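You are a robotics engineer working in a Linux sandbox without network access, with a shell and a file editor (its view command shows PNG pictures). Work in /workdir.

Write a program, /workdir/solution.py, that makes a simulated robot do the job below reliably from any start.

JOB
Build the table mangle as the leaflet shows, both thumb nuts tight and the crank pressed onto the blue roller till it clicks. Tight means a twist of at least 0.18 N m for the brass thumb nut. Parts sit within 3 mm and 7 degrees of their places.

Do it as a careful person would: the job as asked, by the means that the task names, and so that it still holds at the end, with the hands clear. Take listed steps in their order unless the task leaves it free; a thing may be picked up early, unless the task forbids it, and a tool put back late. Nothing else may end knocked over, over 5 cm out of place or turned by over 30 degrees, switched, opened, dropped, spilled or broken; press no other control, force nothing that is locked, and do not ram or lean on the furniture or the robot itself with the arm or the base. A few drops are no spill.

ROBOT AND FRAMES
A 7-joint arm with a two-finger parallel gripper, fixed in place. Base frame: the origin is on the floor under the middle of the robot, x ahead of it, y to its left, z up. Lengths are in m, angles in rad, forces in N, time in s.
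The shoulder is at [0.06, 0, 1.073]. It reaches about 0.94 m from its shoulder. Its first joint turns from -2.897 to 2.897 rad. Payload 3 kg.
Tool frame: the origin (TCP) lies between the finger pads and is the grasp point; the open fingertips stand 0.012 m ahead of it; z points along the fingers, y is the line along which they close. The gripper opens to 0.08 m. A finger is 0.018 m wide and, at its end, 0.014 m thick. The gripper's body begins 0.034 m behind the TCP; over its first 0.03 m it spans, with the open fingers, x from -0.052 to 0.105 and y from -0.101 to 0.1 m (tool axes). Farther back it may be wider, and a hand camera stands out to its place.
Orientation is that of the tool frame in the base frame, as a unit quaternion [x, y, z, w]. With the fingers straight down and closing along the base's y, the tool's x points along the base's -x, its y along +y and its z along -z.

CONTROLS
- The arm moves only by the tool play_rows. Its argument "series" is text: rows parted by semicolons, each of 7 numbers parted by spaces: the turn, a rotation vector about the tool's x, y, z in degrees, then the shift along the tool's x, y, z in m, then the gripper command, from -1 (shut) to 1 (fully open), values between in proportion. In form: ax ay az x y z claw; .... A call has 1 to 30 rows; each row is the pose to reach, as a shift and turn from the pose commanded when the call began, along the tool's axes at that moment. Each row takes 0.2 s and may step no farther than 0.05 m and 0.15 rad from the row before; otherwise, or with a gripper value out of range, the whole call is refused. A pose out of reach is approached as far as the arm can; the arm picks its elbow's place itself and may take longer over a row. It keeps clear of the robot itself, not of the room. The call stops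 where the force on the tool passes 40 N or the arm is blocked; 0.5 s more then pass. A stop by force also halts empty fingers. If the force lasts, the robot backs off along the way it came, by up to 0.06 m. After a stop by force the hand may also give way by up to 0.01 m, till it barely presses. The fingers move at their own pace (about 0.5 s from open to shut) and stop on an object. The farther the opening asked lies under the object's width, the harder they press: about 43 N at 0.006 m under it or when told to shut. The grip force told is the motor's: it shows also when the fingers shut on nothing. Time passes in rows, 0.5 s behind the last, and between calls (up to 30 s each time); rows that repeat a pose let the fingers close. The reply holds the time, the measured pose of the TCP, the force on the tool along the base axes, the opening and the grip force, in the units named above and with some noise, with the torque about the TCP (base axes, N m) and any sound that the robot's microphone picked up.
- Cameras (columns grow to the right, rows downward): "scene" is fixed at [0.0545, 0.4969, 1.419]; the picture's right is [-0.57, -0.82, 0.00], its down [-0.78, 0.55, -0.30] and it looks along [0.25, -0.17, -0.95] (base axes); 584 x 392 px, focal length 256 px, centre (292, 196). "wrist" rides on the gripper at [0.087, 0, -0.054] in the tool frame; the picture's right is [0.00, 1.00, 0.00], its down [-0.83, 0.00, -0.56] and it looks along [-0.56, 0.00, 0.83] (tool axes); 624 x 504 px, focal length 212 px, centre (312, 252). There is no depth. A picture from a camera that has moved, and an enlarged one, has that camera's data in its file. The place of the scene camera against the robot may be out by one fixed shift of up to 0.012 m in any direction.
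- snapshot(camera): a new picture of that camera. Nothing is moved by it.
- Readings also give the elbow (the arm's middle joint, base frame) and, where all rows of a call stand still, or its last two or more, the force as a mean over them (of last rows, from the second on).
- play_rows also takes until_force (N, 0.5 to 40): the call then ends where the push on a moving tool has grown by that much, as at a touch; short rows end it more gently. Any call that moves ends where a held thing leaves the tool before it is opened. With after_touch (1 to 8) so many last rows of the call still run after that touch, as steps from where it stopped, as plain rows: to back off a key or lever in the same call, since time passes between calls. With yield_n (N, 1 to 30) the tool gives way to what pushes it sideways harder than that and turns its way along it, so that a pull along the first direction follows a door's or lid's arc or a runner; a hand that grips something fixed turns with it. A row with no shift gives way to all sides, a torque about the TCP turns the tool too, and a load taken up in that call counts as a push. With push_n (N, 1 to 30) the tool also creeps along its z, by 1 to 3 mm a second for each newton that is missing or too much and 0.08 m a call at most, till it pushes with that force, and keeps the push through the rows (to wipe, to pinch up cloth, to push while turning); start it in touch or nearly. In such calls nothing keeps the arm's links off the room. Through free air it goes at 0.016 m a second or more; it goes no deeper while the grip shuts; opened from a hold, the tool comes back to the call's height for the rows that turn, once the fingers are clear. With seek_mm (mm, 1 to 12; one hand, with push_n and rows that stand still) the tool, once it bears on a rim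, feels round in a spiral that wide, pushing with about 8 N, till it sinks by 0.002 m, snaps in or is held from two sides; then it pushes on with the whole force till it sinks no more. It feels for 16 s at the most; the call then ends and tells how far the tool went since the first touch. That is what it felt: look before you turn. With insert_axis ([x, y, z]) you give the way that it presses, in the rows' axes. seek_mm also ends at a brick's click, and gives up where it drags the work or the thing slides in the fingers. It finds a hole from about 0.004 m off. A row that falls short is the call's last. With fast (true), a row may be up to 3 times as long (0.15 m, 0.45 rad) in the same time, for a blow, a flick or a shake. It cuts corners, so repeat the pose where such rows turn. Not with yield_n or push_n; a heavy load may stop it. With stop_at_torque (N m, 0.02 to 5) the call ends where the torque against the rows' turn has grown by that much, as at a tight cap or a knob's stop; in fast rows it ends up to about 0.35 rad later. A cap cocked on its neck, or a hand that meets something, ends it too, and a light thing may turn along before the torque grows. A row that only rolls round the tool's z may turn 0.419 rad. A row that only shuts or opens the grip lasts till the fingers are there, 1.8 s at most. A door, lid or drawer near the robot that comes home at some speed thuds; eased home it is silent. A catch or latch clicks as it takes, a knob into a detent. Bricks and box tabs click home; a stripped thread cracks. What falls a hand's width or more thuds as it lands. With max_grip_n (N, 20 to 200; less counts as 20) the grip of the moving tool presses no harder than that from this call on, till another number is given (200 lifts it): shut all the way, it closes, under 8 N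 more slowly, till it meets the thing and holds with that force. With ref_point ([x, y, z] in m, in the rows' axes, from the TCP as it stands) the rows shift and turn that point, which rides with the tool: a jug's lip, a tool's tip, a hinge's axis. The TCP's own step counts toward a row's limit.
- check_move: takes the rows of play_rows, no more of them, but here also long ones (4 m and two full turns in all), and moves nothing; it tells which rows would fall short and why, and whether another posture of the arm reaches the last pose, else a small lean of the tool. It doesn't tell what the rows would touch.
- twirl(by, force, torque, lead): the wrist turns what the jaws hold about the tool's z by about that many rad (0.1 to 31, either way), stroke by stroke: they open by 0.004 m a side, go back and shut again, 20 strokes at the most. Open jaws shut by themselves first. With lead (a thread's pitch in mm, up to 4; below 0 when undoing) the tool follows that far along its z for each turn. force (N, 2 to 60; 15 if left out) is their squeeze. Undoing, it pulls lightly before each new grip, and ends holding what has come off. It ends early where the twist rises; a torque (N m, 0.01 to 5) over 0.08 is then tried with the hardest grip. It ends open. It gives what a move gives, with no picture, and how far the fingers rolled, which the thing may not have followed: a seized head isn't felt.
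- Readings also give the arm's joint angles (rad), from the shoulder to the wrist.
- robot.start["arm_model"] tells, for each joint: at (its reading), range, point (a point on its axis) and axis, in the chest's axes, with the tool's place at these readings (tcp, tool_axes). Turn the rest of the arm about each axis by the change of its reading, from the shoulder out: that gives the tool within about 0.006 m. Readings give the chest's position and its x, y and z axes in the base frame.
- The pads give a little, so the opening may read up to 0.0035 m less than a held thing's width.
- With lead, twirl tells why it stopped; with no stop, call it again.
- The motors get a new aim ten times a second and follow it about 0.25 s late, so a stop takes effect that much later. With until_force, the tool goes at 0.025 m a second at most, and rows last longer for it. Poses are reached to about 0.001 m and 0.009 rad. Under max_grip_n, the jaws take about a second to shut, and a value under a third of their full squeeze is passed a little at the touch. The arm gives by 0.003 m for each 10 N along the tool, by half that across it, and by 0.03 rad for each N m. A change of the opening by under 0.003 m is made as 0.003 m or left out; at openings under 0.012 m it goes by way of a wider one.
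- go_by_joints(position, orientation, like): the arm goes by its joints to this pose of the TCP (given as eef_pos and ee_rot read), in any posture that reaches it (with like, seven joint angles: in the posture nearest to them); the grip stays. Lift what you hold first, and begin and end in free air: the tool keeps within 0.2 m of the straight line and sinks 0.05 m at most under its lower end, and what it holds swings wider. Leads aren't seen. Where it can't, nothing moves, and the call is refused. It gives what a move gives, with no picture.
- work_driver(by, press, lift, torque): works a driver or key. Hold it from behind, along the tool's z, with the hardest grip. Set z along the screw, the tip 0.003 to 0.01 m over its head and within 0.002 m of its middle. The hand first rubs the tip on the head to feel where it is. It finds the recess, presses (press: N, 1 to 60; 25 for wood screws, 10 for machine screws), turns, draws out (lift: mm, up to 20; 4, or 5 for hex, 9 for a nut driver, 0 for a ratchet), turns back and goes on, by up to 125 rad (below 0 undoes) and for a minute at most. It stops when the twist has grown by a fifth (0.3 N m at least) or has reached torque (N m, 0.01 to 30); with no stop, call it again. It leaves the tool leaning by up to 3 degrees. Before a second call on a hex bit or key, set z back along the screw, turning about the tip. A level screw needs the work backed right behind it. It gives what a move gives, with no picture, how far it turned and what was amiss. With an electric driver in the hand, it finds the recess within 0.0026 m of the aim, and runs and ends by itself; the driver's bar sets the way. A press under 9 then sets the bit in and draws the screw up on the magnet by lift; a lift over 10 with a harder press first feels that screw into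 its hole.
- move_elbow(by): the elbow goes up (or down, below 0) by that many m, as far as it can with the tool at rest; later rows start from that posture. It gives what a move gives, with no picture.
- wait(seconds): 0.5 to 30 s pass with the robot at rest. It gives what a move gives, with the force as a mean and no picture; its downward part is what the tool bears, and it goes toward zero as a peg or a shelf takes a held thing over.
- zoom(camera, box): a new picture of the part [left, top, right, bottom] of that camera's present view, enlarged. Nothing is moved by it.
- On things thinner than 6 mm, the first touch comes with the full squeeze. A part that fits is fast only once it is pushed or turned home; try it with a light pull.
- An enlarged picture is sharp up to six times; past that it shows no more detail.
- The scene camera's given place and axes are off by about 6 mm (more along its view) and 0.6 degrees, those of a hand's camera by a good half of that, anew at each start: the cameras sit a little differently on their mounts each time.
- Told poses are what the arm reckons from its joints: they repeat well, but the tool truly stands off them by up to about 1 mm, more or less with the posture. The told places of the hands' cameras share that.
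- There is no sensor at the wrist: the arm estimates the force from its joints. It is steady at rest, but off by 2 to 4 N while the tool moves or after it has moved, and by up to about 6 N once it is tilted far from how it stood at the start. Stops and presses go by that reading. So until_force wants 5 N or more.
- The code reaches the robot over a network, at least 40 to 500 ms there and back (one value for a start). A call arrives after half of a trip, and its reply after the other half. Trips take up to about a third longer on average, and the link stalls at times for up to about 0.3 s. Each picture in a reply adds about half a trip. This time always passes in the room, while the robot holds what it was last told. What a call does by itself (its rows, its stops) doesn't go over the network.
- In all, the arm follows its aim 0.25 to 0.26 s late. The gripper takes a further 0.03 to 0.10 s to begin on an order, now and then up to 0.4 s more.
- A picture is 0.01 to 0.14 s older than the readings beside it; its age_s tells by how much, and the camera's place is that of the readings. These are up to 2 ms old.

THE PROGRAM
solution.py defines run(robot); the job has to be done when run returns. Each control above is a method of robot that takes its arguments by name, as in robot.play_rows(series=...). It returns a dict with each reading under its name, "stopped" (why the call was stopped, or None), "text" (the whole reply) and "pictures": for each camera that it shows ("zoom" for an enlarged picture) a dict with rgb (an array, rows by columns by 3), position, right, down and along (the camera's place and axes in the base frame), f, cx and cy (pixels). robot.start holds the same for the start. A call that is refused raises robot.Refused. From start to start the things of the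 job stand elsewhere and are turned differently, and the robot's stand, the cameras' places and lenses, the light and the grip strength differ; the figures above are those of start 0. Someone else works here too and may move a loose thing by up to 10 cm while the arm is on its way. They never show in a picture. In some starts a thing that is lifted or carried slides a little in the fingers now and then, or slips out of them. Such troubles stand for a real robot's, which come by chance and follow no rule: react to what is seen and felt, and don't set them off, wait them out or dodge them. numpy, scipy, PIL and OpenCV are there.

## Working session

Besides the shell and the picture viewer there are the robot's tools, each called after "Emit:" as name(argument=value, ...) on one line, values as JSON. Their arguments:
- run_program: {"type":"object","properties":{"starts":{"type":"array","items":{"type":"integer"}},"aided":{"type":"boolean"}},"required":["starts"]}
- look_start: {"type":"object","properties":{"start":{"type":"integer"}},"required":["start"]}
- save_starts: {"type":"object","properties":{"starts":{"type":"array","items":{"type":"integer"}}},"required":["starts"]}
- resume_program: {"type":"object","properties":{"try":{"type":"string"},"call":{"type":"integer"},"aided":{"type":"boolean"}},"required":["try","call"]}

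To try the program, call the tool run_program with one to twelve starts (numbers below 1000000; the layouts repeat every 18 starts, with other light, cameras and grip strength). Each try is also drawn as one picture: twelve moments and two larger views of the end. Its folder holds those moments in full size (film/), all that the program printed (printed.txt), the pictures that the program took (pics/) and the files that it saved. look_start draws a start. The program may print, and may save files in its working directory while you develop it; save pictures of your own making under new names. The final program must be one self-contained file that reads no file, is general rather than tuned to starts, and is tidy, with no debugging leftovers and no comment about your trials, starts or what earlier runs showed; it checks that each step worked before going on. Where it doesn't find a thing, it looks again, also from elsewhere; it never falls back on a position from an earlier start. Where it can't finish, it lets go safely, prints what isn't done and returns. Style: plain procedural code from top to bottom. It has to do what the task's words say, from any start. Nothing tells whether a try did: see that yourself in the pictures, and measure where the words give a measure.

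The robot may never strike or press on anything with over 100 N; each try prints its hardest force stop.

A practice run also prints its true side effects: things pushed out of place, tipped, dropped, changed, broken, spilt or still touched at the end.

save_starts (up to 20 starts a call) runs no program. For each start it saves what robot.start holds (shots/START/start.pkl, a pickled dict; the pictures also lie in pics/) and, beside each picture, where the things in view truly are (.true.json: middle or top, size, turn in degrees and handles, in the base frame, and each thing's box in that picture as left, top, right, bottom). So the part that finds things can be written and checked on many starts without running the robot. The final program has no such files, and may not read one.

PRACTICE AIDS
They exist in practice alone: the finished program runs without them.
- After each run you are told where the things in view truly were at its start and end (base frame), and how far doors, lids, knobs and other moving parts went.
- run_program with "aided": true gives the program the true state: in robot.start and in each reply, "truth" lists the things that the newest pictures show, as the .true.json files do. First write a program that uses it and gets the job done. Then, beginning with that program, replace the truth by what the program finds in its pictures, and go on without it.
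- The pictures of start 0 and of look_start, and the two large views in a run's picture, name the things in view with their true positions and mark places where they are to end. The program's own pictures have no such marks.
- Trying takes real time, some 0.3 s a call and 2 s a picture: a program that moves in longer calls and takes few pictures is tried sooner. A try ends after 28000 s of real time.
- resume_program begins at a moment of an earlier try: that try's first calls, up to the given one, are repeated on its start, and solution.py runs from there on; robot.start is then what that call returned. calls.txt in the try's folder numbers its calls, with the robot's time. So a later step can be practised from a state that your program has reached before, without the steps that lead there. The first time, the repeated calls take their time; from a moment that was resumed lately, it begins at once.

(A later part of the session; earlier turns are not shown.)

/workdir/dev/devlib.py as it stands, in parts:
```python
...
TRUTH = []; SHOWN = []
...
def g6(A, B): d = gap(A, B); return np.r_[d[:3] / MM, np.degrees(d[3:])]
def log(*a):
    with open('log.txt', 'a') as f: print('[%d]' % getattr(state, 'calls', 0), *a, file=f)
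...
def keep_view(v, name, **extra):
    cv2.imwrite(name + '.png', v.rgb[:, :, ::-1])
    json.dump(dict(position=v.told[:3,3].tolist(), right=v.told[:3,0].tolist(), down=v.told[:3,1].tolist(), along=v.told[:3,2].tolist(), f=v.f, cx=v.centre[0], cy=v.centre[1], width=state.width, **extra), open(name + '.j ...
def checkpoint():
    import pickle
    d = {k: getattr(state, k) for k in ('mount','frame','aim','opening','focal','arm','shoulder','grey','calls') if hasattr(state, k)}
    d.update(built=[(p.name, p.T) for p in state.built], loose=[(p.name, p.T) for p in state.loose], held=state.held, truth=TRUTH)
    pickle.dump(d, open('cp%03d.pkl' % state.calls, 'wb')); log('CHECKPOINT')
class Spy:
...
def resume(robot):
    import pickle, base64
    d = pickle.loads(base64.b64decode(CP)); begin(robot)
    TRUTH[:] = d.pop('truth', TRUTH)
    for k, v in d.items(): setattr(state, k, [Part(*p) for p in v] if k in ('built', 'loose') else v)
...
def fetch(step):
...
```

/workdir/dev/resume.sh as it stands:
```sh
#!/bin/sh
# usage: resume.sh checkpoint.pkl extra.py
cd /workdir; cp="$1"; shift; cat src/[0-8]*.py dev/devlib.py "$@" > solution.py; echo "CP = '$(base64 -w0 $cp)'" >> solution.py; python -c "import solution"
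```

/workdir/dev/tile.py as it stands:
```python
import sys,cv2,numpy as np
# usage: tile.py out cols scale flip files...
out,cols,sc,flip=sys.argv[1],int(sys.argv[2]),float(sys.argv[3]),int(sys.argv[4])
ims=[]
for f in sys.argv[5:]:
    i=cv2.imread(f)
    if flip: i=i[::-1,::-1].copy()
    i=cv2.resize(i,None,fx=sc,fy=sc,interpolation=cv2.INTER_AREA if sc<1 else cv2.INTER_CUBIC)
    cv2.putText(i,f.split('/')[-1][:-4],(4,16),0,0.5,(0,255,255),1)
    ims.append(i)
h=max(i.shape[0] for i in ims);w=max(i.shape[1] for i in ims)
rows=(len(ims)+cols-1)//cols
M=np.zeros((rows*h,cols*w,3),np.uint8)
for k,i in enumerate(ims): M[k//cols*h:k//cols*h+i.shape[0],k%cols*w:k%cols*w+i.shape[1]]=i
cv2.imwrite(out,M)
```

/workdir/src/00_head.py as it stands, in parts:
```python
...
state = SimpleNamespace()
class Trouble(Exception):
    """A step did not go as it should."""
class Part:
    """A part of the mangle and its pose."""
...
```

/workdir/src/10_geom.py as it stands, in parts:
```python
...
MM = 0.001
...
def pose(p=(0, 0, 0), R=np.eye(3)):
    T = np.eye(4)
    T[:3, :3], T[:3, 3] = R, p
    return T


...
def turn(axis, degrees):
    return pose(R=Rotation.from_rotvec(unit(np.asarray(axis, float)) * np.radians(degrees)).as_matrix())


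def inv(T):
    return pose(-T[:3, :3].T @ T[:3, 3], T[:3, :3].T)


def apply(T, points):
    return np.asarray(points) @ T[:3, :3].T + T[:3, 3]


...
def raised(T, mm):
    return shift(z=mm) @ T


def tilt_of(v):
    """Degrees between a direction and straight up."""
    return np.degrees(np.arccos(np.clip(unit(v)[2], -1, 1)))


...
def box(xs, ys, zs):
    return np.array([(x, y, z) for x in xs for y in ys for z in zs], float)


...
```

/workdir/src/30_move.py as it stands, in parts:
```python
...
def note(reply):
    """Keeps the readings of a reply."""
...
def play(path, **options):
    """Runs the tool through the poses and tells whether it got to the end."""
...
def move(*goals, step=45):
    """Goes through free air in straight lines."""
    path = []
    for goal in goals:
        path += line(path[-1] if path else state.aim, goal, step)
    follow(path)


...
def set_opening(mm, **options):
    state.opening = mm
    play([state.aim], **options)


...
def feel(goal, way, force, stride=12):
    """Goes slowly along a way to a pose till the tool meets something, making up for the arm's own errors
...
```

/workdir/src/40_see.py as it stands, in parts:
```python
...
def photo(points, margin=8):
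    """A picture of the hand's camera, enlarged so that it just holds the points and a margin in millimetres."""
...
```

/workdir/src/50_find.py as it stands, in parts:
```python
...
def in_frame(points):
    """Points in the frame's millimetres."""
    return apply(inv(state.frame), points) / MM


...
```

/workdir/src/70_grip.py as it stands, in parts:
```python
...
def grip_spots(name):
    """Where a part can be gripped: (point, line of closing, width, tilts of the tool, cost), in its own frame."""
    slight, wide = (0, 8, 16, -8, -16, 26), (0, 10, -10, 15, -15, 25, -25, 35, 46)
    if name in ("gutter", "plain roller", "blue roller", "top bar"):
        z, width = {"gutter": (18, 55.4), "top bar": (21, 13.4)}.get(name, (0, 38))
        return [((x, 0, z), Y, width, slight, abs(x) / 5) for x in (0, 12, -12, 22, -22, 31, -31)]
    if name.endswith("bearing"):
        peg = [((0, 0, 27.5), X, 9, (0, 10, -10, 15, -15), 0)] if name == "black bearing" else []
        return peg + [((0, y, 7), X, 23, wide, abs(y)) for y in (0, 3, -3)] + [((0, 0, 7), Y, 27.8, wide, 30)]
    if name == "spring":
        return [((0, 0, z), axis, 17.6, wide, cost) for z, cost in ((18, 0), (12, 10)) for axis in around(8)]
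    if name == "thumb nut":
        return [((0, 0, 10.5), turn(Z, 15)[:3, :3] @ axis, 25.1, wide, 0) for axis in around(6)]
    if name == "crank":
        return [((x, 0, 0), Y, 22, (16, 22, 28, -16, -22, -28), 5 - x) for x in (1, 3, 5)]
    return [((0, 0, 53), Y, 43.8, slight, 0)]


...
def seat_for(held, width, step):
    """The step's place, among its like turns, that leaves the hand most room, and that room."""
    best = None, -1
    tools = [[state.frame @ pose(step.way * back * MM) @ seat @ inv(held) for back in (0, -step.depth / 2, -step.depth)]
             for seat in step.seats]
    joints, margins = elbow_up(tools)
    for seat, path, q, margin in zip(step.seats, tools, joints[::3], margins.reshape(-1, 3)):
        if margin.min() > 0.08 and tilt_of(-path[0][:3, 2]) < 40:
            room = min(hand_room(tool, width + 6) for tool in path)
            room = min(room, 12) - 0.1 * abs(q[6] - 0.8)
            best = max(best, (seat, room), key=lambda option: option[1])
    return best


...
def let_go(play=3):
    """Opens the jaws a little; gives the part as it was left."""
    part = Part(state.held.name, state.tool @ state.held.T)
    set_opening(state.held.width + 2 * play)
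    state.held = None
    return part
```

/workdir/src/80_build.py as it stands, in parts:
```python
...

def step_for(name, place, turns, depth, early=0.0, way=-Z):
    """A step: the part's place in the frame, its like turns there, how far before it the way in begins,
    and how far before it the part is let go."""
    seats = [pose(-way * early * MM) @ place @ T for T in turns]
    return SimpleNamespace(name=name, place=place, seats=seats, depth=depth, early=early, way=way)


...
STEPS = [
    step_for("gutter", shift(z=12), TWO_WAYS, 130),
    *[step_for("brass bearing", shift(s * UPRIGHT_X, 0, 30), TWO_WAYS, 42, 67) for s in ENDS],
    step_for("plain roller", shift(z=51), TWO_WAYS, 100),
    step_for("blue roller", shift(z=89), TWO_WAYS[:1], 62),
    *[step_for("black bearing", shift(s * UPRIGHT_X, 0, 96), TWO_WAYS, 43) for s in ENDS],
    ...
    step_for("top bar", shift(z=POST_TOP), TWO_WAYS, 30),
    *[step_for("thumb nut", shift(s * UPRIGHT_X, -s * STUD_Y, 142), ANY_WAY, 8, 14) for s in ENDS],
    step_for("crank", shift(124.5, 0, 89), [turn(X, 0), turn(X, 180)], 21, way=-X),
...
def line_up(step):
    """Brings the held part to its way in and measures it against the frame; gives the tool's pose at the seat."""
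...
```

```bash
cd /workdir
python - <<'E'
p='src/80_build.py'; s=open(p).read()
s=s.replace("early=0.0, way=-Z):","early=0.0, way=-Z, lean=40):").replace("early=early, way=way)","early=early, way=way, lean=lean)").replace("ANY_WAY, 8, 14)","ANY_WAY, 8, 14, lean=2)")
open(p,'w').write(s)
p='src/70_grip.py'; s=open(p).read()
s=s.replace("tilt_of(-path[0][:3, 2]) < 40","tilt_of(-path[0][:3, 2]) < step.lean").replace('"top bar": (21, 13.4)','"top bar": (22.5, 13.8)')
open(p,'w').write(s)
E
cat > dev/t_x.py <<'E'
def peek(name, n):
    v = photo(apply(state.frame, box((-125, -75), (-5, 45), (135, 180)) * MM), 0); keep_view(v, name)
    log(name, in_frame(state.tool[:3, 3]), [(in_frame(t['centre']).round(1).tolist(), t['tilt'], t['yaw']) for t in TRUTH if t['call'] == state.calls and t['n'] == n and t['centre'][2] > .8])
def run(robot):
    robot = Spy(robot); state.debug = 0; resume(robot)
    step = STEPS[10]; fetch(step); seated = line_up(step); checkpoint(); log(state.held.T)
    feel(raised(seated, -12), -Z, 8, 8); peek('touch', 'thumb nut'); checkpoint()
    for k in range(3):
        r = note(robot.twirl(by=6.28, force=15, torque=0.25, lead=1.0)); log(r['text']); state.aim = state.tool
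        peek('tw%d' % k, 'thumb nut')
E
dev/resume.sh runs/019_start7/cp242.pkl dev/t_x.py
```

```text
(no output)
```

Emit:
resume_program(try="019_start7", call=242, aided=true)

```text
start 7: the program ran to its end; ended at 555 s after 24 calls; force stops 0; side effects: none; picture: runs/020_start7/film.png
truly, at the start (base frame, m): table mangle frame middle [0.663, -0.001, 0.808], turned -91.0 degrees; mangle gutter middle [0.49, 0.002, 0.737], turned -91.0 degrees; plain roller middle [0.68, -0.316, 0.748], turned -179.0 degrees; drive roller middle [0.605, -0.326, 0.748], turned 177.0 degrees; brass bearing middle [0.489, 0.314, 0.736], turned -149.0 degrees; black bearing middle [0.573, 0.304, 0.741], turned -174.0 degrees; coil spring middle [0.613, 0.17, 0.741], turned -91.0 degrees; brass bearing middle [0.416, -0.032, 0.736], turned 89.0 degrees; black bearing middle [0.527, 0.134, 0.741], turned 66.0 degrees; coil spring middle [0.446, 0.379, 0.741], turned -155.0 degrees; mangle top bar middle [0.731, 0.244, 0.742], turned -91.0 degrees; feed shelf middle [0.496, 0.232, 0.757], turned 179.0 degrees; brass thumb nut middle [0.614, 0.367, 0.737], turned 87.0 degrees; brass thumb nut middle [0.415, 0.105, 0.737], turned -57.0 degrees; black roller crank middle [0.477, -0.264, 0.739], turned -3.0 degrees; grey work board middle [0.559, -0.029, 0.732], turned -91.0 degrees
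truly, at the end (base frame, m): table mangle frame middle [0.663, -0.001, 0.808], turned -91.0 degrees; mangle gutter middle [0.673, -0.002, 0.749], turned -91.0 degrees; plain roller middle [0.672, -0.001, 0.78], turned -1.0 degrees; drive roller middle [0.672, -0.01, 0.818], turned -1.0 degrees; brass bearing middle [0.674, 0.099, 0.766], turned -91.0 degrees; black bearing middle [0.674, 0.098, 0.837], turned 89.0 degrees; coil spring middle [0.676, 0.098, 0.85], turned 168.0 degrees; mangle top bar middle [0.672, -0.002, 0.876], turned 89.0 degrees; feed shelf middle [0.496, 0.232, 0.757], turned 179.0 degrees; brass thumb nut middle [0.694, 0.099, 0.883], turned 78.0 degrees; black roller crank middle [0.477, -0.264, 0.739], turned -3.0 degrees; grey work board middle [0.56, -0.029, 0.732], turned -91.0 degrees; mangle leaflet middle [0.913, -0.07, 0.853], turned -100.0 degrees
```

```bash
cd /workdir; d=$(ls -d runs/0*|tail -1); cat $d/log.txt | grep -v -E "^(elbow|chest|joint|ee_rot)" | cut -c1-400; python dev/tile.py dev/t.png 4 0.7 0 $d/touch.png $d/tw?.png
```

```text
[242] CHECKPOINT
[242] ===== thumb nut
[246] seen 0.97 0.99 [  0.05   0.22   0.44  -0.03  -0.02 -90.06]
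[246] grip (0, 0, 10.5) tilt 0 39.1
[248] hover fit 0.96 [ 0.01  0.11  0.16 -0.13 -0.06  0.03]
[250]    at 0 [ 0.66  0.26 -0.72  0.16  0.09 -0.28] [-1.9 -1.   0.1]
[250] feel 30.0 left -0.7 F [-1.9 -1.   0.1] None [ 0.66  0.26 -0.72  0.16  0.09 -0.28]
[251] gripped w 23.5 of 25.1 F [-2.  -1.   0.1] [ 0.15 -0.67 -0.82  0.09 -0.17 -0.28]
[252] in hand 0.93/0.93 w 23.5 [ 0.65  0.01 -0.04  0.08 -0.35 -3.  ] [ 0.29 -0.03  0.13  0.21 -0.69 -0.87]
[253] seat room 12.0
[255] in hand 0.95/0.95 w 23.5 [ 0.    0.    0.    0.02 -0.04 -0.02] [-0.32 -0.02  0.16  0.11 -0.36 -0.93]
[256] frame here 0.71 [ 0.09  0.13 -0.26 -0.12 -0.09 -0.01]
[256] CHECKPOINT
[256] [[-0.95  0.31  0.    0.  ]
 [ 0.31  0.95  0.    0.  ]
 [-0.    0.   -1.    0.01]
 [ 0.    0.    0.    1.  ]]
[257]    at 20 [-0.24 -0.4  -0.2   0.29 -0.13  0.17] [ 0.6 -1.6  0.2]
[258]    at 14 [ 0.35  0.51  1.57  0.29 -0.13  0.17] [-0.6 -1.9  3.3]
[259] feel 25.3 left 15.0 F [-1.6 -1.4  0.6] stopped in row 2: the force on the tool  [ 0.15  0.41 15.    0.29 -0.13  0.17]
[260] touch [-99.21  21.53 171.25] [([-99.2, 20.9, 165.6], 0, 78.0)]
[260] CHECKPOINT
[261] t: 497.7
eef_pos: [0.6942, 0.0989, 0.9013]
ft_force: [-0.2, -2.6, -0.2]
mean force: [-0.19, -2.58, -0.21]
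ft_torque: [0.26, 0.03, -0.08]
grip_width: 0.0374
finger_force: 0.0
fingers rolled: 6.283
strokes: 4
[262] tw0 [-100.09   20.12  171.95] [([-100.2, 19.9, 155.6], 0, 78.0)]
[263] t: 526.0
eef_pos: [0.694, 0.0989, 0.9008]
ft_force: [0.1, 0.0, 0.5]
mean force: [0.13, 0.09, 0.52]
ft_torque: [-0.11, -0.12, -0.02]
grip_width: 0.0374
finger_force: 0.1
fingers rolled: 6.283
strokes: 4
[264] tw1 [-100.09   19.92  171.45] [([-100.2, 19.9, 154.6], 0, 78.0)]
[265] t: 554.8
eef_pos: [0.6938, 0.0991, 0.9004]
ft_force: [0.1, -1.1, -0.2]
mean force: [0.05, -1.06, -0.06]
ft_torque: [0.13, 0.03, -0.1]
grip_width: 0.0374
finger_force: 0.2
fingers rolled: 6.283
strokes: 4
[266] tw2 [-100.28   19.72  171.05] [([-100.2, 19.9, 153.6], 0, 78.0)]
```

View /workdir/dev/t.png

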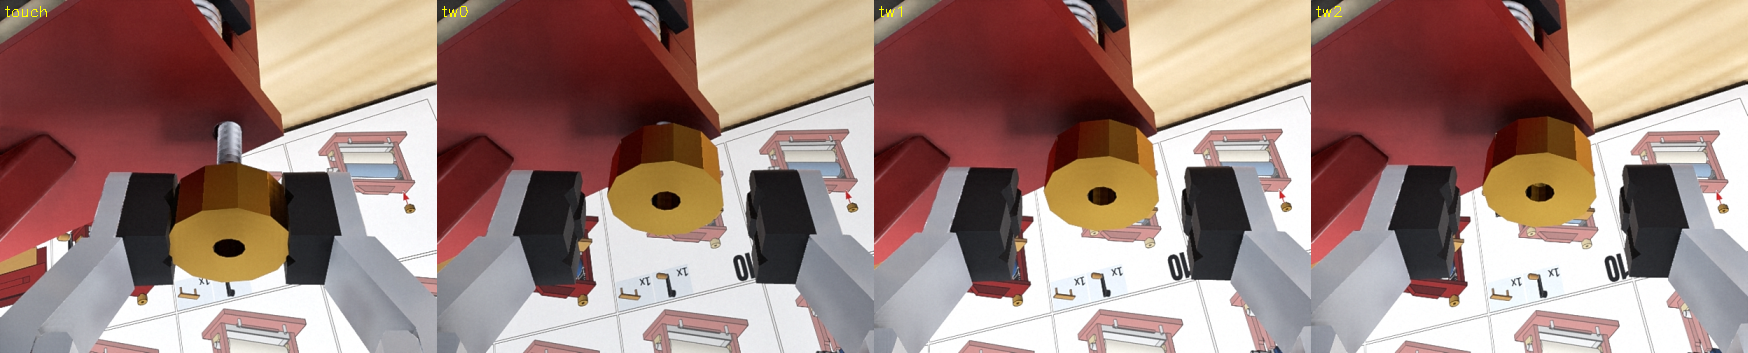

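```bash
cd /workdir; cat > dev/t_x.py <<'E'
def peek(name, n):
    v = photo(apply(state.frame, box((-125, -75), (-5, 45), (135, 180)) * MM), 0); keep_view(v, name)
    log(name, in_frame(state.tool[:3, 3]), [(in_frame(t['centre']).round(1).tolist(), t['tilt'], t['yaw']) for t in TRUTH if t['call'] == state.calls and t['n'] == n and t['centre'][2] > .8])
def brief(r): log({k: v for k, v in r.items() if k not in ('text', 'truth', 'pictures', 'joint angles', 'elbow', 'chest axes', 'chest position', 'ee_rot')}); log('TEXT', r['text'].split('chest axes')[-1][50:])
def run(robot):
    robot = Spy(robot); state.debug = 0; resume(robot)
    play([state.aim] * 2, push_n=8, seek_mm=3); brief(state.reply); peek('seek', 'thumb nut')
    for k in range(3):
        r = note(robot.twirl(by=31, force=15, torque=0.26, lead=1.0)); brief(r); state.aim = state.tool
        peek('tw%d' % k, 'thumb nut')
E
dev/resume.sh runs/020_start7/cp260.pkl dev/t_x.py
```

```text
(no output)
```

Emit:
resume_program(try="020_start7", call=260, aided=true)

```text
start 7: the program ran to its end; ended at 629 s after 8 calls; force stops 0; side effects: none; picture: runs/021_start7/film.png
truly, at the start (base frame, m): table mangle frame middle [0.663, -0.001, 0.808], turned -91.0 degrees; mangle gutter middle [0.49, 0.002, 0.737], turned -91.0 degrees; plain roller middle [0.68, -0.316, 0.748], turned -179.0 degrees; drive roller middle [0.605, -0.326, 0.748], turned 177.0 degrees; brass bearing middle [0.489, 0.314, 0.736], turned -149.0 degrees; black bearing middle [0.573, 0.304, 0.741], turned -174.0 degrees; coil spring middle [0.613, 0.17, 0.741], turned -91.0 degrees; brass bearing middle [0.416, -0.032, 0.736], turned 89.0 degrees; black bearing middle [0.527, 0.134, 0.741], turned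 66.0 degrees; coil spring middle [0.446, 0.379, 0.741], turned -155.0 degrees; mangle top bar middle [0.731, 0.244, 0.742], turned -91.0 degrees; feed shelf middle [0.496, 0.232, 0.757], turned 179.0 degrees; brass thumb nut middle [0.614, 0.367, 0.737], turned 87.0 degrees; brass thumb nut middle [0.415, 0.105, 0.737], turned -57.0 degrees; black roller crank middle [0.477, -0.264, 0.739], turned -3.0 degrees; grey work board middle [0.559, -0.029, 0.732], turned -91.0 degrees
truly, at the end (base frame, m): table mangle frame middle [0.663, -0.001, 0.808], turned -91.0 degrees; mangle gutter middle [0.673, -0.002, 0.749], turned -91.0 degrees; plain roller middle [0.672, -0.001, 0.78], turned -1.0 degrees; drive roller middle [0.672, -0.01, 0.818], turned -1.0 degrees; brass bearing middle [0.674, 0.099, 0.766], turned -90.0 degrees; black bearing middle [0.674, 0.098, 0.837], turned 89.0 degrees; black bearing middle [0.67, -0.1, 0.837], turned 89.0 degrees; mangle top bar middle [0.672, -0.002, 0.876], turned 89.0 degrees; feed shelf middle [0.496, 0.232, 0.757], turned 179.0 degrees; brass thumb nut middle [0.694, 0.099, 0.879], turned 61.0 degrees; black roller crank middle [0.477, -0.264, 0.739], turned -3.0 degrees; grey work board middle [0.56, -0.029, 0.732], turned -91.0 degrees; mangle leaflet middle [0.913, -0.07, 0.853], turned -100.0 degrees; folded orange tee middle [0.985, 0.416, 0.76], turned -89.0 degrees
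```

```bash
cd /workdir; d=$(ls -d runs/0*|tail -1); cat $d/log.txt | cut -c1-700
```

```text
[261] {'stopped': 'stopped in row 2: it sank and bears again, or is held from two sides; the commanded pose is now the measured one', 't': 472.9, 'eef_pos': [0.6948, 0.0985, 0.8908], 'ft_force': [-1.1, -1.3, 1.5], 'mean force': [-3.45, -1.3, 5.39], 'ft_torque': [0.23, -0.04, -0.04], 'grip_width': 0.0235, 'finger_force': 37.0, "joints allow a turn about the tool's z of": [1.92, -4.887], 'the tool went since the first touch': [-0.0006, 0.0, -0.0095], 'stopped in row 2': 'it sank and bears again, or is held from two sides; the commanded pose is now the measured one'}
[261] TEXT 0]]
stopped in row 2: it sank and bears again, or is held from two sides; the commanded pose is now the measured one
[262] seek [-99.7   20.72 161.45] [([-100.2, 19.9, 155.6], 0, 78.0)]
[263] {'stopped': None, 't': 534.1, 'eef_pos': [0.6942, 0.0983, 0.8881], 'ft_force': [0.2, 0.2, 0.3], 'mean force': [0.15, 0.11, 0.35], 'ft_torque': [-0.17, -0.02, -0.06], 'grip_width': 0.0377, 'finger_force': 0.0, 'fingers rolled': 17.279, 'strokes': 7}
[263] TEXT 0]]
fingers rolled: 17.279
strokes: 7
[264] tw0 [-99.49  20.13 158.75] [([-100.2, 19.9, 153.6], 0, 168.0)]
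[265] {'stopped': None, 't': 594.1, 'eef_pos': [0.694, 0.099, 0.8862], 'ft_force': [-0.1, -0.4, 0.2], 'mean force': [-0.55, -0.46, 0.4], 'ft_torque': [0.11, 0.14, -0.07], 'grip_width': 0.0377, 'finger_force': 0.1, 'fingers rolled': 15.708, 'strokes': 6}
[265] TEXT 0]]
fingers rolled: 15.708
strokes: 6
[266] tw1 [-100.19   19.92  156.85] [([-100.2, 19.9, 150.6], 0, -13.0)]
[267] {'stopped': 'the twist at the wrist rose to the torque asked for', 't': 628.9, 'eef_pos': [0.6941, 0.0988, 0.8848], 'ft_force': [0.5, -1.2, 0.6], 'mean force': [0.46, -1.19, 0.6], 'ft_torque': [0.07, 0.12, -0.07], 'grip_width': 0.0371, 'finger_force': 0.0, 'fingers rolled': 4.8, 'strokes': 4}
[267] TEXT 0]]
fingers rolled: 4.8
strokes: 4
stopped: the twist at the wrist rose to the torque asked for
[268] tw2 [-99.99  20.02 155.45] [([-100.2, 19.9, 149.6], 0, 61.0)]
```

```bash
cd /workdir
python - <<'E'
p='src/80_build.py'; s=open(p).read()
s=s.replace("ANY_WAY, 8, 14, lean=2)","ANY_WAY, 15, 6, lean=2)")
s+='''

def seek_in(seated, step, force):
    """Feels the held part onto its peg, searching round where it meets the tip; gives the millimetres left."""
    way = state.frame[:3, :3] @ step.way
    if feel(seated, way, 8) > 1.5 or force > 10:
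        play([state.aim] * 2, push_n=force, seek_mm=3, insert_axis=(way @ state.aim[:3, :3]).tolist())
        log('seek', state.reply['stopped'], state.reply['text'].split('chest axes')[-1][50:], state.force, g6(inv(state.frame) @ state.tool, inv(state.frame) @ seated))  # dev
    return (seated - state.tool)[:3, 3] @ way / MM


def screw_on(step):
    """Sets the held nut on its stud and turns it till it is tight."""
    if seek_in(line_up(step), step, 8) > 4:
        move(raised(state.aim, step.depth), step=10)
        raise Trouble("the thumb nut did not go onto its stud")
    state.built.append(Part(step.name, state.tool @ state.held.T))
    state.held = None
    for _ in range(6):
        reply = note(state.robot.twirl(by=31, torque=0.3, lead=1))
        state.aim, state.opening = state.tool, state.width
        log('twirl', reply['stopped'], reply.get('fingers rolled'), in_frame(state.tool[:3, 3]))  # dev
        if reply["stopped"]:
            break
'''
open(p,'w').write(s)
p='src/70_grip.py'; s=open(p).read()
s=s.replace("25.1, wide, 0)","25, wide, 0)")
open(p,'w').write(s)
E
cat > dev/t_x.py <<'E'
def peek(name, n):
    v = photo(apply(state.frame, box((90, 190), (-70, 70), (60, 130)) * MM), 0); keep_view(v, name)
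    log(name, in_frame(state.tool[:3, 3]), state.force, [(t['n'], in_frame(t['centre']).round(1).tolist(), t['tilt'], t['yaw']) for t in TRUTH if t['call'] == state.calls and t['n'] in n])
def run(robot):
    robot = Spy(robot); state.debug = 0; resume(robot); state.calls = 268
    state.built.append(Part('thumb nut', state.frame @ STEPS[10].place)); state.held = None; state.aim = state.tool; state.opening = 37
    set_opening(0); log(state.width, state.reply['ft_torque'])
    for k in range(10):
        play([state.aim @ turn(Z, 2.5)] * 3); log(k, state.reply['ft_torque'], g6(state.tool, state.aim), [t['yaw'] for t in TRUTH if t['n'] == 'thumb nut'])
        if abs(state.reply['ft_torque'][2]) > 0.45: break
    set_opening(37); state.aim = state.tool; photo(state.tool[:3, 3], 20); log([t['yaw'] for t in TRUTH if t['n'] == 'thumb nut' and t['call'] == state.calls])
    move(raised(state.aim, 25))
    step = STEPS[11]; fetch(step); screw_on(step); move(raised(state.aim, 25))
    step = STEPS[12]; fetch(step); seated = line_up(step); checkpoint(); W = ('crank', 'blue roller', 'table mangle frame'); peek('c0', W)
    log(seek_in(seated, step, 10)); peek('c1', W); checkpoint()
E
dev/resume.sh runs/020_start7/cp260.pkl dev/t_x.py
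```

```text
(no output)
```

Emit:
resume_program(try="021_start7", call=268, aided=true)

```text
start 7: the program ran to its end; ended at 856 s after 54 calls; force stops 0; side effects: wr crank is still touched; picture: runs/022_start7/film.png
truly, at the start (base frame, m): table mangle frame middle [0.663, -0.001, 0.808], turned -91.0 degrees; mangle gutter middle [0.49, 0.002, 0.737], turned -91.0 degrees; plain roller middle [0.68, -0.316, 0.748], turned -179.0 degrees; drive roller middle [0.605, -0.326, 0.748], turned 177.0 degrees; brass bearing middle [0.489, 0.314, 0.736], turned -149.0 degrees; black bearing middle [0.573, 0.304, 0.741], turned -174.0 degrees; coil spring middle [0.613, 0.17, 0.741], turned -91.0 degrees; brass bearing middle [0.416, -0.032, 0.736], turned 89.0 degrees; black bearing middle [0.527, 0.134, 0.741], turned 66.0 degrees; coil spring middle [0.446, 0.379, 0.741], turned -155.0 degrees; mangle top bar middle [0.731, 0.244, 0.742], turned -91.0 degrees; feed shelf middle [0.496, 0.232, 0.757], turned 179.0 degrees; brass thumb nut middle [0.614, 0.367, 0.737], turned 87.0 degrees; brass thumb nut middle [0.415, 0.105, 0.737], turned -57.0 degrees; black roller crank middle [0.477, -0.264, 0.739], turned -3.0 degrees; grey work board middle [0.559, -0.029, 0.732], turned -91.0 degrees
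truly, at the end (base frame, m): table mangle frame middle [0.663, -0.001, 0.808], turned -91.0 degrees; mangle gutter middle [0.673, -0.002, 0.749], turned -91.0 degrees; plain roller middle [0.672, -0.001, 0.78], turned -1.0 degrees; drive roller middle [0.672, -0.009, 0.818], turned -1.0 degrees; mangle top bar middle [0.672, -0.002, 0.876], turned 89.0 degrees; feed shelf middle [0.496, 0.232, 0.757], turned 179.0 degrees; brass thumb nut middle [0.694, 0.098, 0.879], turned 51.0 degrees; brass thumb nut middle [0.65, -0.101, 0.879], turned -102.0 degrees; grey work board middle [0.56, -0.029, 0.732], turned -91.0 degrees; mangle leaflet middle [0.913, -0.07, 0.853], turned -100.0 degrees
```

```bash
cd /workdir; d=$(ls -d runs/0*|tail -1); cat $d/log.txt | cut -c1-300
```

```text
[269] 23.8 [0.01, 0.12, 0.07]
[270] 0 [0.01, -0.02, 0.2] [ 0.    0.    0.1  -0.12  0.12  0.65] [94.0, 94.0, 78.0, -57.0, 59.0]
[271] 1 [-0.03, -0.12, 0.32] [ 0.    0.1   0.1  -0.14  0.01  0.62] [94.0, 94.0, 78.0, -57.0, 57.0]
[272] 2 [0.01, -0.26, 0.22] [ 0.    0.1   0.1  -0.16  0.    0.69] [94.0, 94.0, 78.0, -57.0, 54.0]
[273] 3 [0.14, -0.22, 0.2] [ 0.1   0.    0.   -0.06 -0.02  0.87] [94.0, 94.0, 78.0, -57.0, 53.0]
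[274] 4 [0.06, 0.0, 0.17] [ 0.    0.1   0.1  -0.18  0.    0.81] [94.0, 94.0, 78.0, -57.0, 52.0]
[275] 5 [-0.09, -0.09, 0.19] [ 0.1   0.1   0.1  -0.17  0.12  0.52] [94.0, 94.0, 78.0, -57.0, 52.0]
[276] 6 [-0.08, 0.02, 0.18] [ 0.1   0.1   0.1  -0.12 -0.13  0.44] [94.0, 94.0, 78.0, -57.0, 51.0]
[277] 7 [-0.09, -0.06, 0.23] [ 0.    0.1   0.1  -0.11 -0.02  0.46] [94.0, 94.0, 78.0, -57.0, 51.0]
[278] 8 [-0.14, 0.07, 0.31] [-0.1   0.1   0.1   0.05  0.16  0.71] [94.0, 94.0, 78.0, -57.0, 51.0]
[279] 9 [-0.25, 0.03, 0.18] [ 0.    0.1   0.1  -0.07  0.19  0.71] [94.0, 94.0, 78.0, -57.0, 51.0]
[281] [50.0]
[282] CHECKPOINT
[282] ===== thumb nut
[286] seen 0.97 0.97 [ 0.1   0.39  0.9  -0.04  0.   59.78]
[286] grip (0, 0, 10.5) tilt 0 39
[288] hover fit 0.96 [-0.02  0.29 -0.41 -0.11  0.03  0.08]
[290]    at 0 [-0.09  0.01  0.26 -0.18  0.19 -0.16] [ 0.2 -0.6  1.7]
[290] feel 30.0 left 0.3 F [ 0.2 -0.6  1.7] None [-0.09  0.01  0.26 -0.18  0.19 -0.16]
[291] gripped w 23.5 of 25.0 F [ 0.  -0.8  1.4] [-0.09  0.09  0.06  0.19  0.18 -0.16]
[292] in hand 0.91/0.94 w 23.5 [ 0.71  0.05  0.06  0.01 -0.17  2.14] [-0.03  0.    0.43  0.12 -0.84  0.54]
[293] seat room 6.2
[295] in hand 0.93/0.94 w 23.5 [-0.    0.   -0.    0.01 -0.03  0.02] [-0.54  0.    0.24 -0.02 -0.67  0.7 ]
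[296] frame here 0.87 [-0.13  0.15  0.14 -0.06 -0.03  0.02]
[297]    at 15 [ 0.2  -0.78 -0.82  0.16  0.06 -0.14] [-0.3 -0.7  0.3]
[298]    at 7 [ 0.38  0.32 -0.4   0.16  0.06 -0.14] [-1.4  0.9  1. ]
[299] feel 19.8 left 0.9 F [-0.9 -0.5  2.6] stopped in row 2: the force on the tool  [-0.01  0.01  0.92  0.16  0.06 -0.04]
[300] twirl None 17.104 [100.31 -19.92 160.84]
[301] twirl None 15.708 [ 99.91 -19.93 159.44]
[302] twirl the twist at the wrist rose to the torque asked for 5.253 [100.6  -19.51 159.64]
[303] CHECKPOINT
[303] ===== crank
[307] seen 0.81 1.00 [  7.36  59.76   0.5   -0.05   0.09 -90.26]
[307] grip (5, 0, 0) tilt 16 36
[309] hover fit 0.85 [ 0.6  -0.18 -0.27 -0.88  1.47  0.03]
[311]    at 0 [-0.27 -0.16  0.49  0.3   0.04 -0.29] [ 0.9 -1.   1.7]
[311] feel 30.0 left 0.5 F [ 0.9 -1.   1.7] None [-0.27 -0.16  0.49  0.3   0.04 -0.29]
[312] gripped w 20.9 of 22.0 F [ 0.5 -1.1  0.8] [ 0.05  0.37  0.69 -0.03  0.1  -0.24]
[313] in hand 0.79/0.81 w 20.9 [-0.9  -0.05 -0.35  0.31 -0.08 -0.33] [-0.32  0.   -0.67  0.82 -0.67  0.26]
[314] seat room 5.7
[316] in hand 0.70/0.76 w 20.9 [-0.02 -0.02 -0.03  0.12  0.01  0.04] [-0.13 -0.07 -0.19  0.7   0.12 -0.18]
[317] frame here 0.00 [-0.  0. -0.  0.  0.  0.]
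[317] CHECKPOINT
[318] c0 [153.28   0.37  93.64] [-0.2 -1.7 -1.6] [('table mangle frame', [0.3, -9.4, 78.6], 0, -91.0), ('blue roller', [9.2, -0.3, 88.6], 90, -1.0), ('crank', [181.7, 27.7, 89.6], 90, -1.0)]
[319]    at 21 [ 0.2   0.09 -0.35 -0.03  0.1   0.01] [ 1.  -2.9 -1.2]
[320]    at 11 [ 0.82 -0.08 -0.55  0.05  0.02  0.  ] [ 0.5 -3.7 -3.3]
[321]    at 0 [ 0.03  0.23 -0.65  0.05  0.18  0.  ] [ 1.5 -2.4 -4. ]
[321] feel 26.0 left 0.0 F [ 1.5 -2.4 -4. ] None [ 0.03  0.23 -0.65  0.05  0.18  0.  ]
[321] 0.028350194738102016
[322] c1 [128.17   0.25  93.14] [ 1.5 -2.4 -4. ] [('table mangle frame', [0.3, -9.4, 78.6], 0, -91.0), ('blue roller', [8.2, -0.3, 88.6], 90, -1.0), ('crank', [155.7, 28.2, 88.6], 90, -1.0)]
[322] CHECKPOINT
```

```bash
cd /workdir; d=runs/022_start7; python dev/tile.py dev/t.png 4 0.72 0 $d/s307.jpg $d/s309.jpg $d/s313.jpg $d/s316.jpg $d/s317.jpg $d/c0.png $d/c1.png runs/019_start7/s236.jpg
cat > dev/t_x.py <<'E'
def peek(name, n):
    v = photo(apply(state.frame, box((90, 190), (-70, 70), (60, 130)) * MM), 0); keep_view(v, name)
    log(name, in_frame(state.tool[:3, 3]), state.force, [(t['n'][:6], in_frame(t['centre']).round(1).tolist(), t['tilt'], t['yaw']) for t in TRUTH if t['call'] == state.calls and t['n'] in n])
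def run(robot):
    robot = Spy(robot); state.debug = 0; resume(robot); W = ('crank', 'blue roller', 'table mangle frame')
    way = -state.frame[:3, 0]
    for k in range(12):
        play([pose(way * MM) @ state.aim] * 3); log(k, in_frame(state.aim[:3, 3]), state.reply['stopped'], state.reply['text'].split('chest axes')[-1][50:]); peek('p%d' % k, W)
        if state.reply['stopped'] or abs(state.force[1]) > 32 or 'click' in state.reply['text']: break
    checkpoint()
    for k in range(8):
        play([pose(-way * MM) @ state.aim] * 3); peek('q%d' % k, W)
        if in_frame(state.tool[:3, 3])[0] > 128.5: break
    let_go(); peek('open', W); move(raised(state.aim, 40)); peek('up', W); note(robot.wait(seconds=3)); peek('later', W); checkpoint()
E
dev/resume.sh runs/022_start7/cp322.pkl dev/t_x.py
```

```text
(no output)
```

View /workdir/dev/t.png

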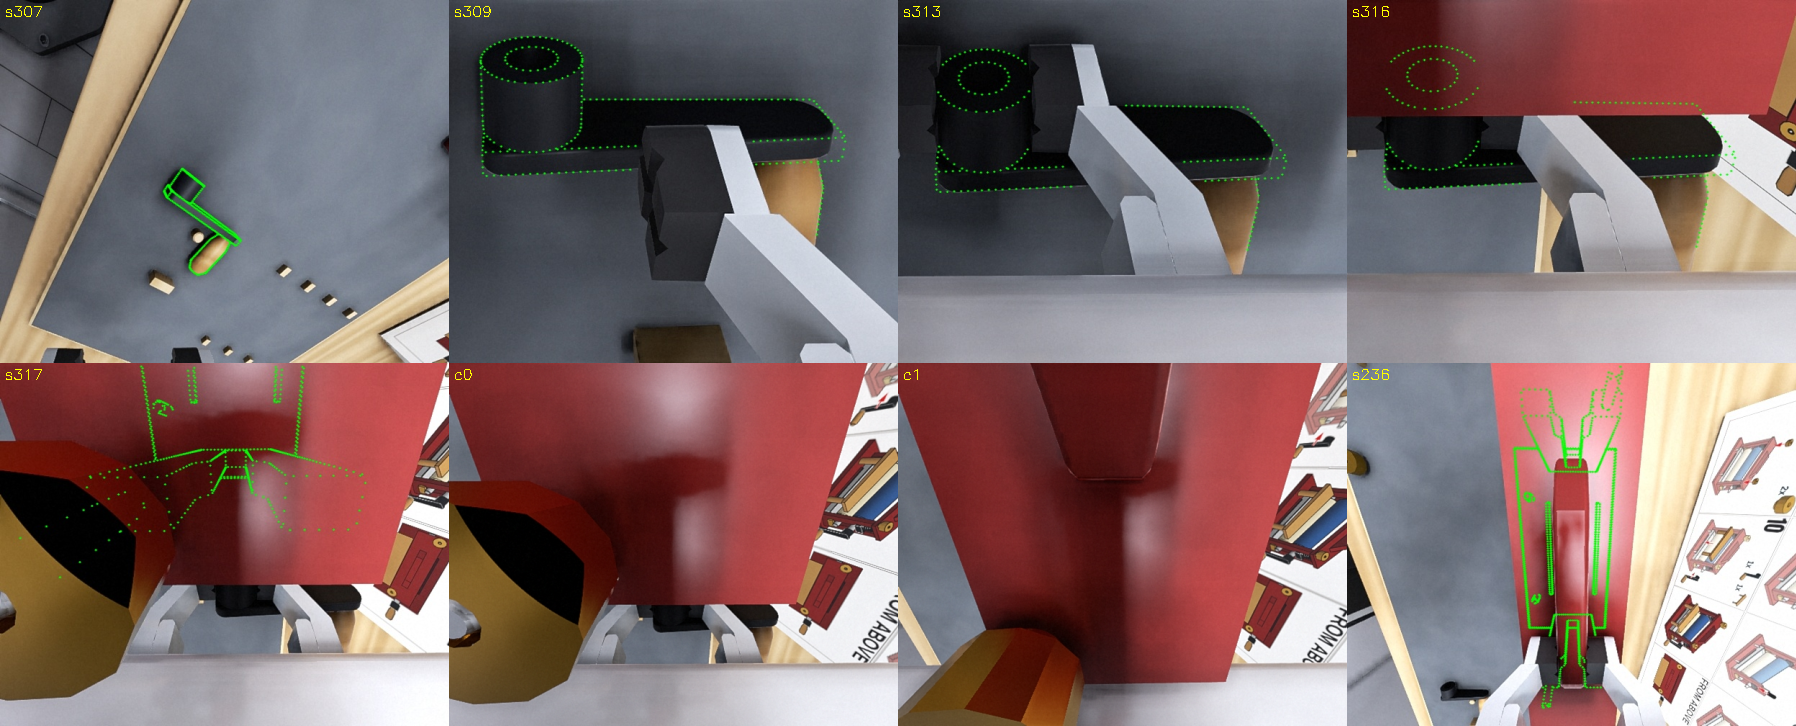

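Emit:
resume_program(try="022_start7", call=322, aided=true)

```text
start 7: the program ran to its end; ended at 893 s after 46 calls; force stops 0; side effects: none; picture: runs/023_start7/film.png
truly, at the start (base frame, m): table mangle frame middle [0.663, -0.001, 0.808], turned -91.0 degrees; mangle gutter middle [0.49, 0.002, 0.737], turned -91.0 degrees; plain roller middle [0.68, -0.316, 0.748], turned -179.0 degrees; drive roller middle [0.605, -0.326, 0.748], turned 177.0 degrees; brass bearing middle [0.489, 0.314, 0.736], turned -149.0 degrees; black bearing middle [0.573, 0.304, 0.741], turned -174.0 degrees; coil spring middle [0.613, 0.17, 0.741], turned -91.0 degrees; brass bearing middle [0.416, -0.032, 0.736], turned 89.0 degrees; black bearing middle [0.527, 0.134, 0.741], turned 66.0 degrees; coil spring middle [0.446, 0.379, 0.741], turned -155.0 degrees; mangle top bar middle [0.731, 0.244, 0.742], turned -91.0 degrees; feed shelf middle [0.496, 0.232, 0.757], turned 179.0 degrees; brass thumb nut middle [0.614, 0.367, 0.737], turned 87.0 degrees; brass thumb nut middle [0.415, 0.105, 0.737], turned -57.0 degrees; black roller crank middle [0.477, -0.264, 0.739], turned -3.0 degrees; grey work board middle [0.559, -0.029, 0.732], turned -91.0 degrees
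truly, at the end (base frame, m): table mangle frame middle [0.663, 0.0, 0.808], turned -91.0 degrees; mangle gutter middle [0.673, -0.001, 0.749], turned -91.0 degrees; plain roller middle [0.672, 0.0, 0.78], turned -1.0 degrees; drive roller middle [0.672, -0.011, 0.818], turned 179.0 degrees; mangle top bar middle [0.672, -0.001, 0.876], turned 89.0 degrees; feed shelf middle [0.496, 0.232, 0.757], turned 179.0 degrees; brass thumb nut middle [0.694, 0.1, 0.879], turned 51.0 degrees; brass thumb nut middle [0.65, -0.1, 0.879], turned -102.0 degrees; grey work board middle [0.56, -0.029, 0.732], turned -91.0 degrees; mangle leaflet middle [0.913, -0.07, 0.853], turned -100.0 degrees
```

```bash
cd /workdir; d=$(ls -d runs/0*|tail -1); cat $d/log.txt | cut -c1-230
```

```text
[323] 0 [127.15   0.02  94.33] None 0.0, 1.0]]
[324] p0 [127.18   0.13  93.44] [ 1.3 -2.5 -4.2] [('table ', [0.3, -9.4, 78.6], 0, -91.0), ('blue r', [8.2, -0.3, 88.6], 90, -1.0), ('crank', [154.7, 27.2, 88.6], 90, -1.0)]
[325] 1 [126.15   0.02  94.33] None 0.0, 1.0]]
[326] p1 [125.98  -0.19  93.44] [ 1.  -2.2 -4.3] [('table ', [0.3, -9.4, 78.6], 0, -91.0), ('blue r', [8.2, -0.3, 88.6], 90, -1.0), ('crank', [153.7, 27.2, 88.6], 90, -1.0)]
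[327] 2 [125.15   0.02  94.33] None 1, -0.0001, 1.0]]
[328] p2 [125.58  -0.3   93.44] [ 1.1 -4.  -4.1] [('table ', [0.3, -9.4, 78.6], 0, -91.0), ('blue r', [8.2, -0.3, 88.6], 90, -1.0), ('crank', [153.7, 27.2, 88.6], 90, -1.0)]
[329] 3 [124.15   0.02  94.33] None 1, -0.0001, 1.0]]
heard: snap
[330] p3 [124.88  -0.01  93.24] [ 0.3 -6.2 -5.1] [('table ', [0.3, -9.4, 78.6], 0, -91.0), ('blue r', [7.2, -0.3, 88.6], 90, -1.0), ('crank', [152.7, 27.2, 88.6], 90, -1.0)]
[331] 4 [123.15   0.02  94.33] None 1, -0.0001, 1.0]]
[332] p4 [124.78   0.09  93.14] [ 0.  -7.8 -4.4] [('table ', [0.3, -9.4, 78.6], 0, -91.0), ('blue r', [7.2, -0.3, 88.6], 90, -1.0), ('crank', [152.7, 28.2, 88.6], 90, -1.0)]
[333] 5 [122.15   0.02  94.33] None 1, -0.0002, 1.0]]
[334] p5 [124.68  -0.01  93.24] [ 0.1 -9.4 -4.6] [('table ', [0.3, -9.4, 78.6], 0, -91.0), ('blue r', [7.2, -0.3, 88.6], 90, -1.0), ('crank', [152.7, 27.2, 88.6], 90, -1.0)]
[335] 6 [121.15   0.02  94.33] None 1, -0.0002, 1.0]]
[336] p6 [124.58  -0.21  93.24] [  0.6 -11.2  -4.9] [('table ', [0.3, -9.4, 78.6], 0, -91.0), ('blue r', [7.2, -0.3, 88.6], 90, -2.0), ('crank', [151.7, 27.1, 88.6], 90, -1.0)]
[337] 7 [120.15   0.02  94.33] None 1, -0.0003, 1.0]]
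[338] p7 [124.48  -0.41  93.34] [  1.3 -13.   -5.4] [('table ', [0.3, -9.4, 78.6], 0, -91.0), ('blue r', [7.2, -0.3, 88.6], 90, -2.0), ('crank', [151.7, 27.1, 88.6], 90, -1.0)]
[339] 8 [119.15   0.02  94.33] None 1, -0.0003, 1.0]]
[340] p8 [124.38  -0.22  93.34] [ -0.7 -13.   -4.9] [('table ', [0.3, -9.4, 78.6], 0, -91.0), ('blue r', [7.2, -0.3, 88.6], 90, -2.0), ('crank', [151.7, 27.1, 88.6], 90, -1.0)]
[341] 9 [118.15   0.02  94.33] None 1, -0.0003, 1.0]]
[342] p9 [124.38  -0.12  93.04] [ -0.7 -14.7  -5. ] [('table ', [0.3, -9.4, 78.6], 0, -91.0), ('blue r', [7.2, -0.3, 88.6], 90, -2.0), ('crank', [151.7, 27.1, 88.6], 90, -1.0)]
[343] 10 [117.15   0.02  94.33] None 1, -0.0004, 1.0]]
[344] p10 [124.18  -0.32  93.14] [  0.3 -16.3  -5.5] [('table ', [0.3, -9.4, 78.6], 0, -91.0), ('blue r', [7.2, -0.3, 88.6], 90, -2.0), ('crank', [151.7, 27.1, 88.6], 90, -1.0)]
[345] 11 [116.15   0.02  94.33] None 1, -0.0004, 1.0]]
[346] p11 [124.08  -0.32  93.14] [  1.1 -17.9  -6. ] [('table ', [-0.7, -9.4, 78.6], 0, -91.0), ('blue r', [7.2, -0.3, 88.6], 90, -2.0), ('crank', [151.7, 27.1, 88.6], 90, -1.0)]
[346] CHECKPOINT
[348] q0 [123.98  -0.32  93.14] [  0.4 -16.2  -5.6] [('table ', [-0.7, -9.4, 78.6], 0, -91.0), ('blue r', [7.2, -0.3, 88.6], 90, -2.0), ('crank', [151.7, 27.1, 88.6], 90, -1.0)]
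[350] q1 [123.88  -0.32  93.14] [ -0.4 -14.4  -5.2] [('table ', [-0.7, -9.4, 78.6], 0, -91.0), ('blue r', [6.2, -0.3, 88.6], 90, -2.0), ('crank', [151.7, 27.1, 88.6], 90, -1.0)]
[352] q2 [123.88  -0.32  93.14] [  0.2 -12.5  -5.7] [('table ', [-0.7, -9.4, 78.6], 0, -91.0), ('blue r', [6.2, -0.3, 88.6], 90, -2.0), ('crank', [151.7, 27.1, 88.6], 90, -1.0)]
[354] q3 [123.59  -0.53  93.34] [  0.6 -11.   -5.7] [('table ', [-0.7, -9.4, 78.6], 0, -91.0), ('blue r', [6.2, -0.3, 88.6], 90, -2.0), ('crank', [151.7, 27.1, 88.6], 90, -1.0)]
[356] q4 [123.69  -0.53  93.34] [-0.3 -9.2 -5.2] [('table ', [-0.7, -9.4, 78.6], 0, -91.0), ('blue r', [6.2, -0.3, 88.6], 90, -2.0), ('crank', [151.7, 27.1, 88.6], 90, -1.0)]
[358] q5 [123.68  -0.23  93.24] [-0.5 -7.5 -4.8] [('table ', [-0.7, -9.4, 78.6], 0, -91.0), ('blue r', [6.2, -0.3, 88.6], 90, -2.0), ('crank', [151.7, 27.1, 88.6], 90, -1.0)]
[360] q6 [123.68  -0.33  93.24] [ 0.  -5.5 -4.7] [('table ', [-0.7, -9.4, 78.6], 0, -91.0), ('blue r', [6.2, -0.3, 88.6], 90, -2.0), ('crank', [151.7, 27.1, 88.6], 90, -1.0)]
[362] q7 [123.78  -0.33  93.24] [ 0.2 -3.5 -4.5] [('table ', [-0.7, -9.4, 78.6], 0, -91.0), ('blue r', [7.2, -0.3, 88.6], 90, -2.0), ('crank', [151.7, 27.1, 88.6], 90, -1.0)]
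[364] open [123.78  -0.13  94.44] [ 0.6 -1.6 -1.2] [('table ', [-0.7, -9.4, 78.6], 0, -91.0), ('blue r', [8.2, -0.3, 88.6], 90, -1.0), ('crank', [152.7, 27.2, 79.6], 90, -1.0)]
[366] up [124.07   0.28 134.64] [ 1.  -1.6 -0.6] [('table ', [-0.7, -9.4, 78.6], 0, -91.0), ('blue r', [9.2, -0.3, 88.6], 90, 179.0), ('crank', [153.8, 23.2, 71.6], 90, -1.0)]
[368] later [124.08   0.18 134.24] [ 1.  -1.6 -0.7] [('table ', [-0.7, -9.4, 78.6], 0, -91.0), ('blue r', [10.2, -0.2, 88.6], 90, 179.0), ('crank', [154.0, 11.2, 62.6], 90, -1.0)]
[368] CHECKPOINT
```

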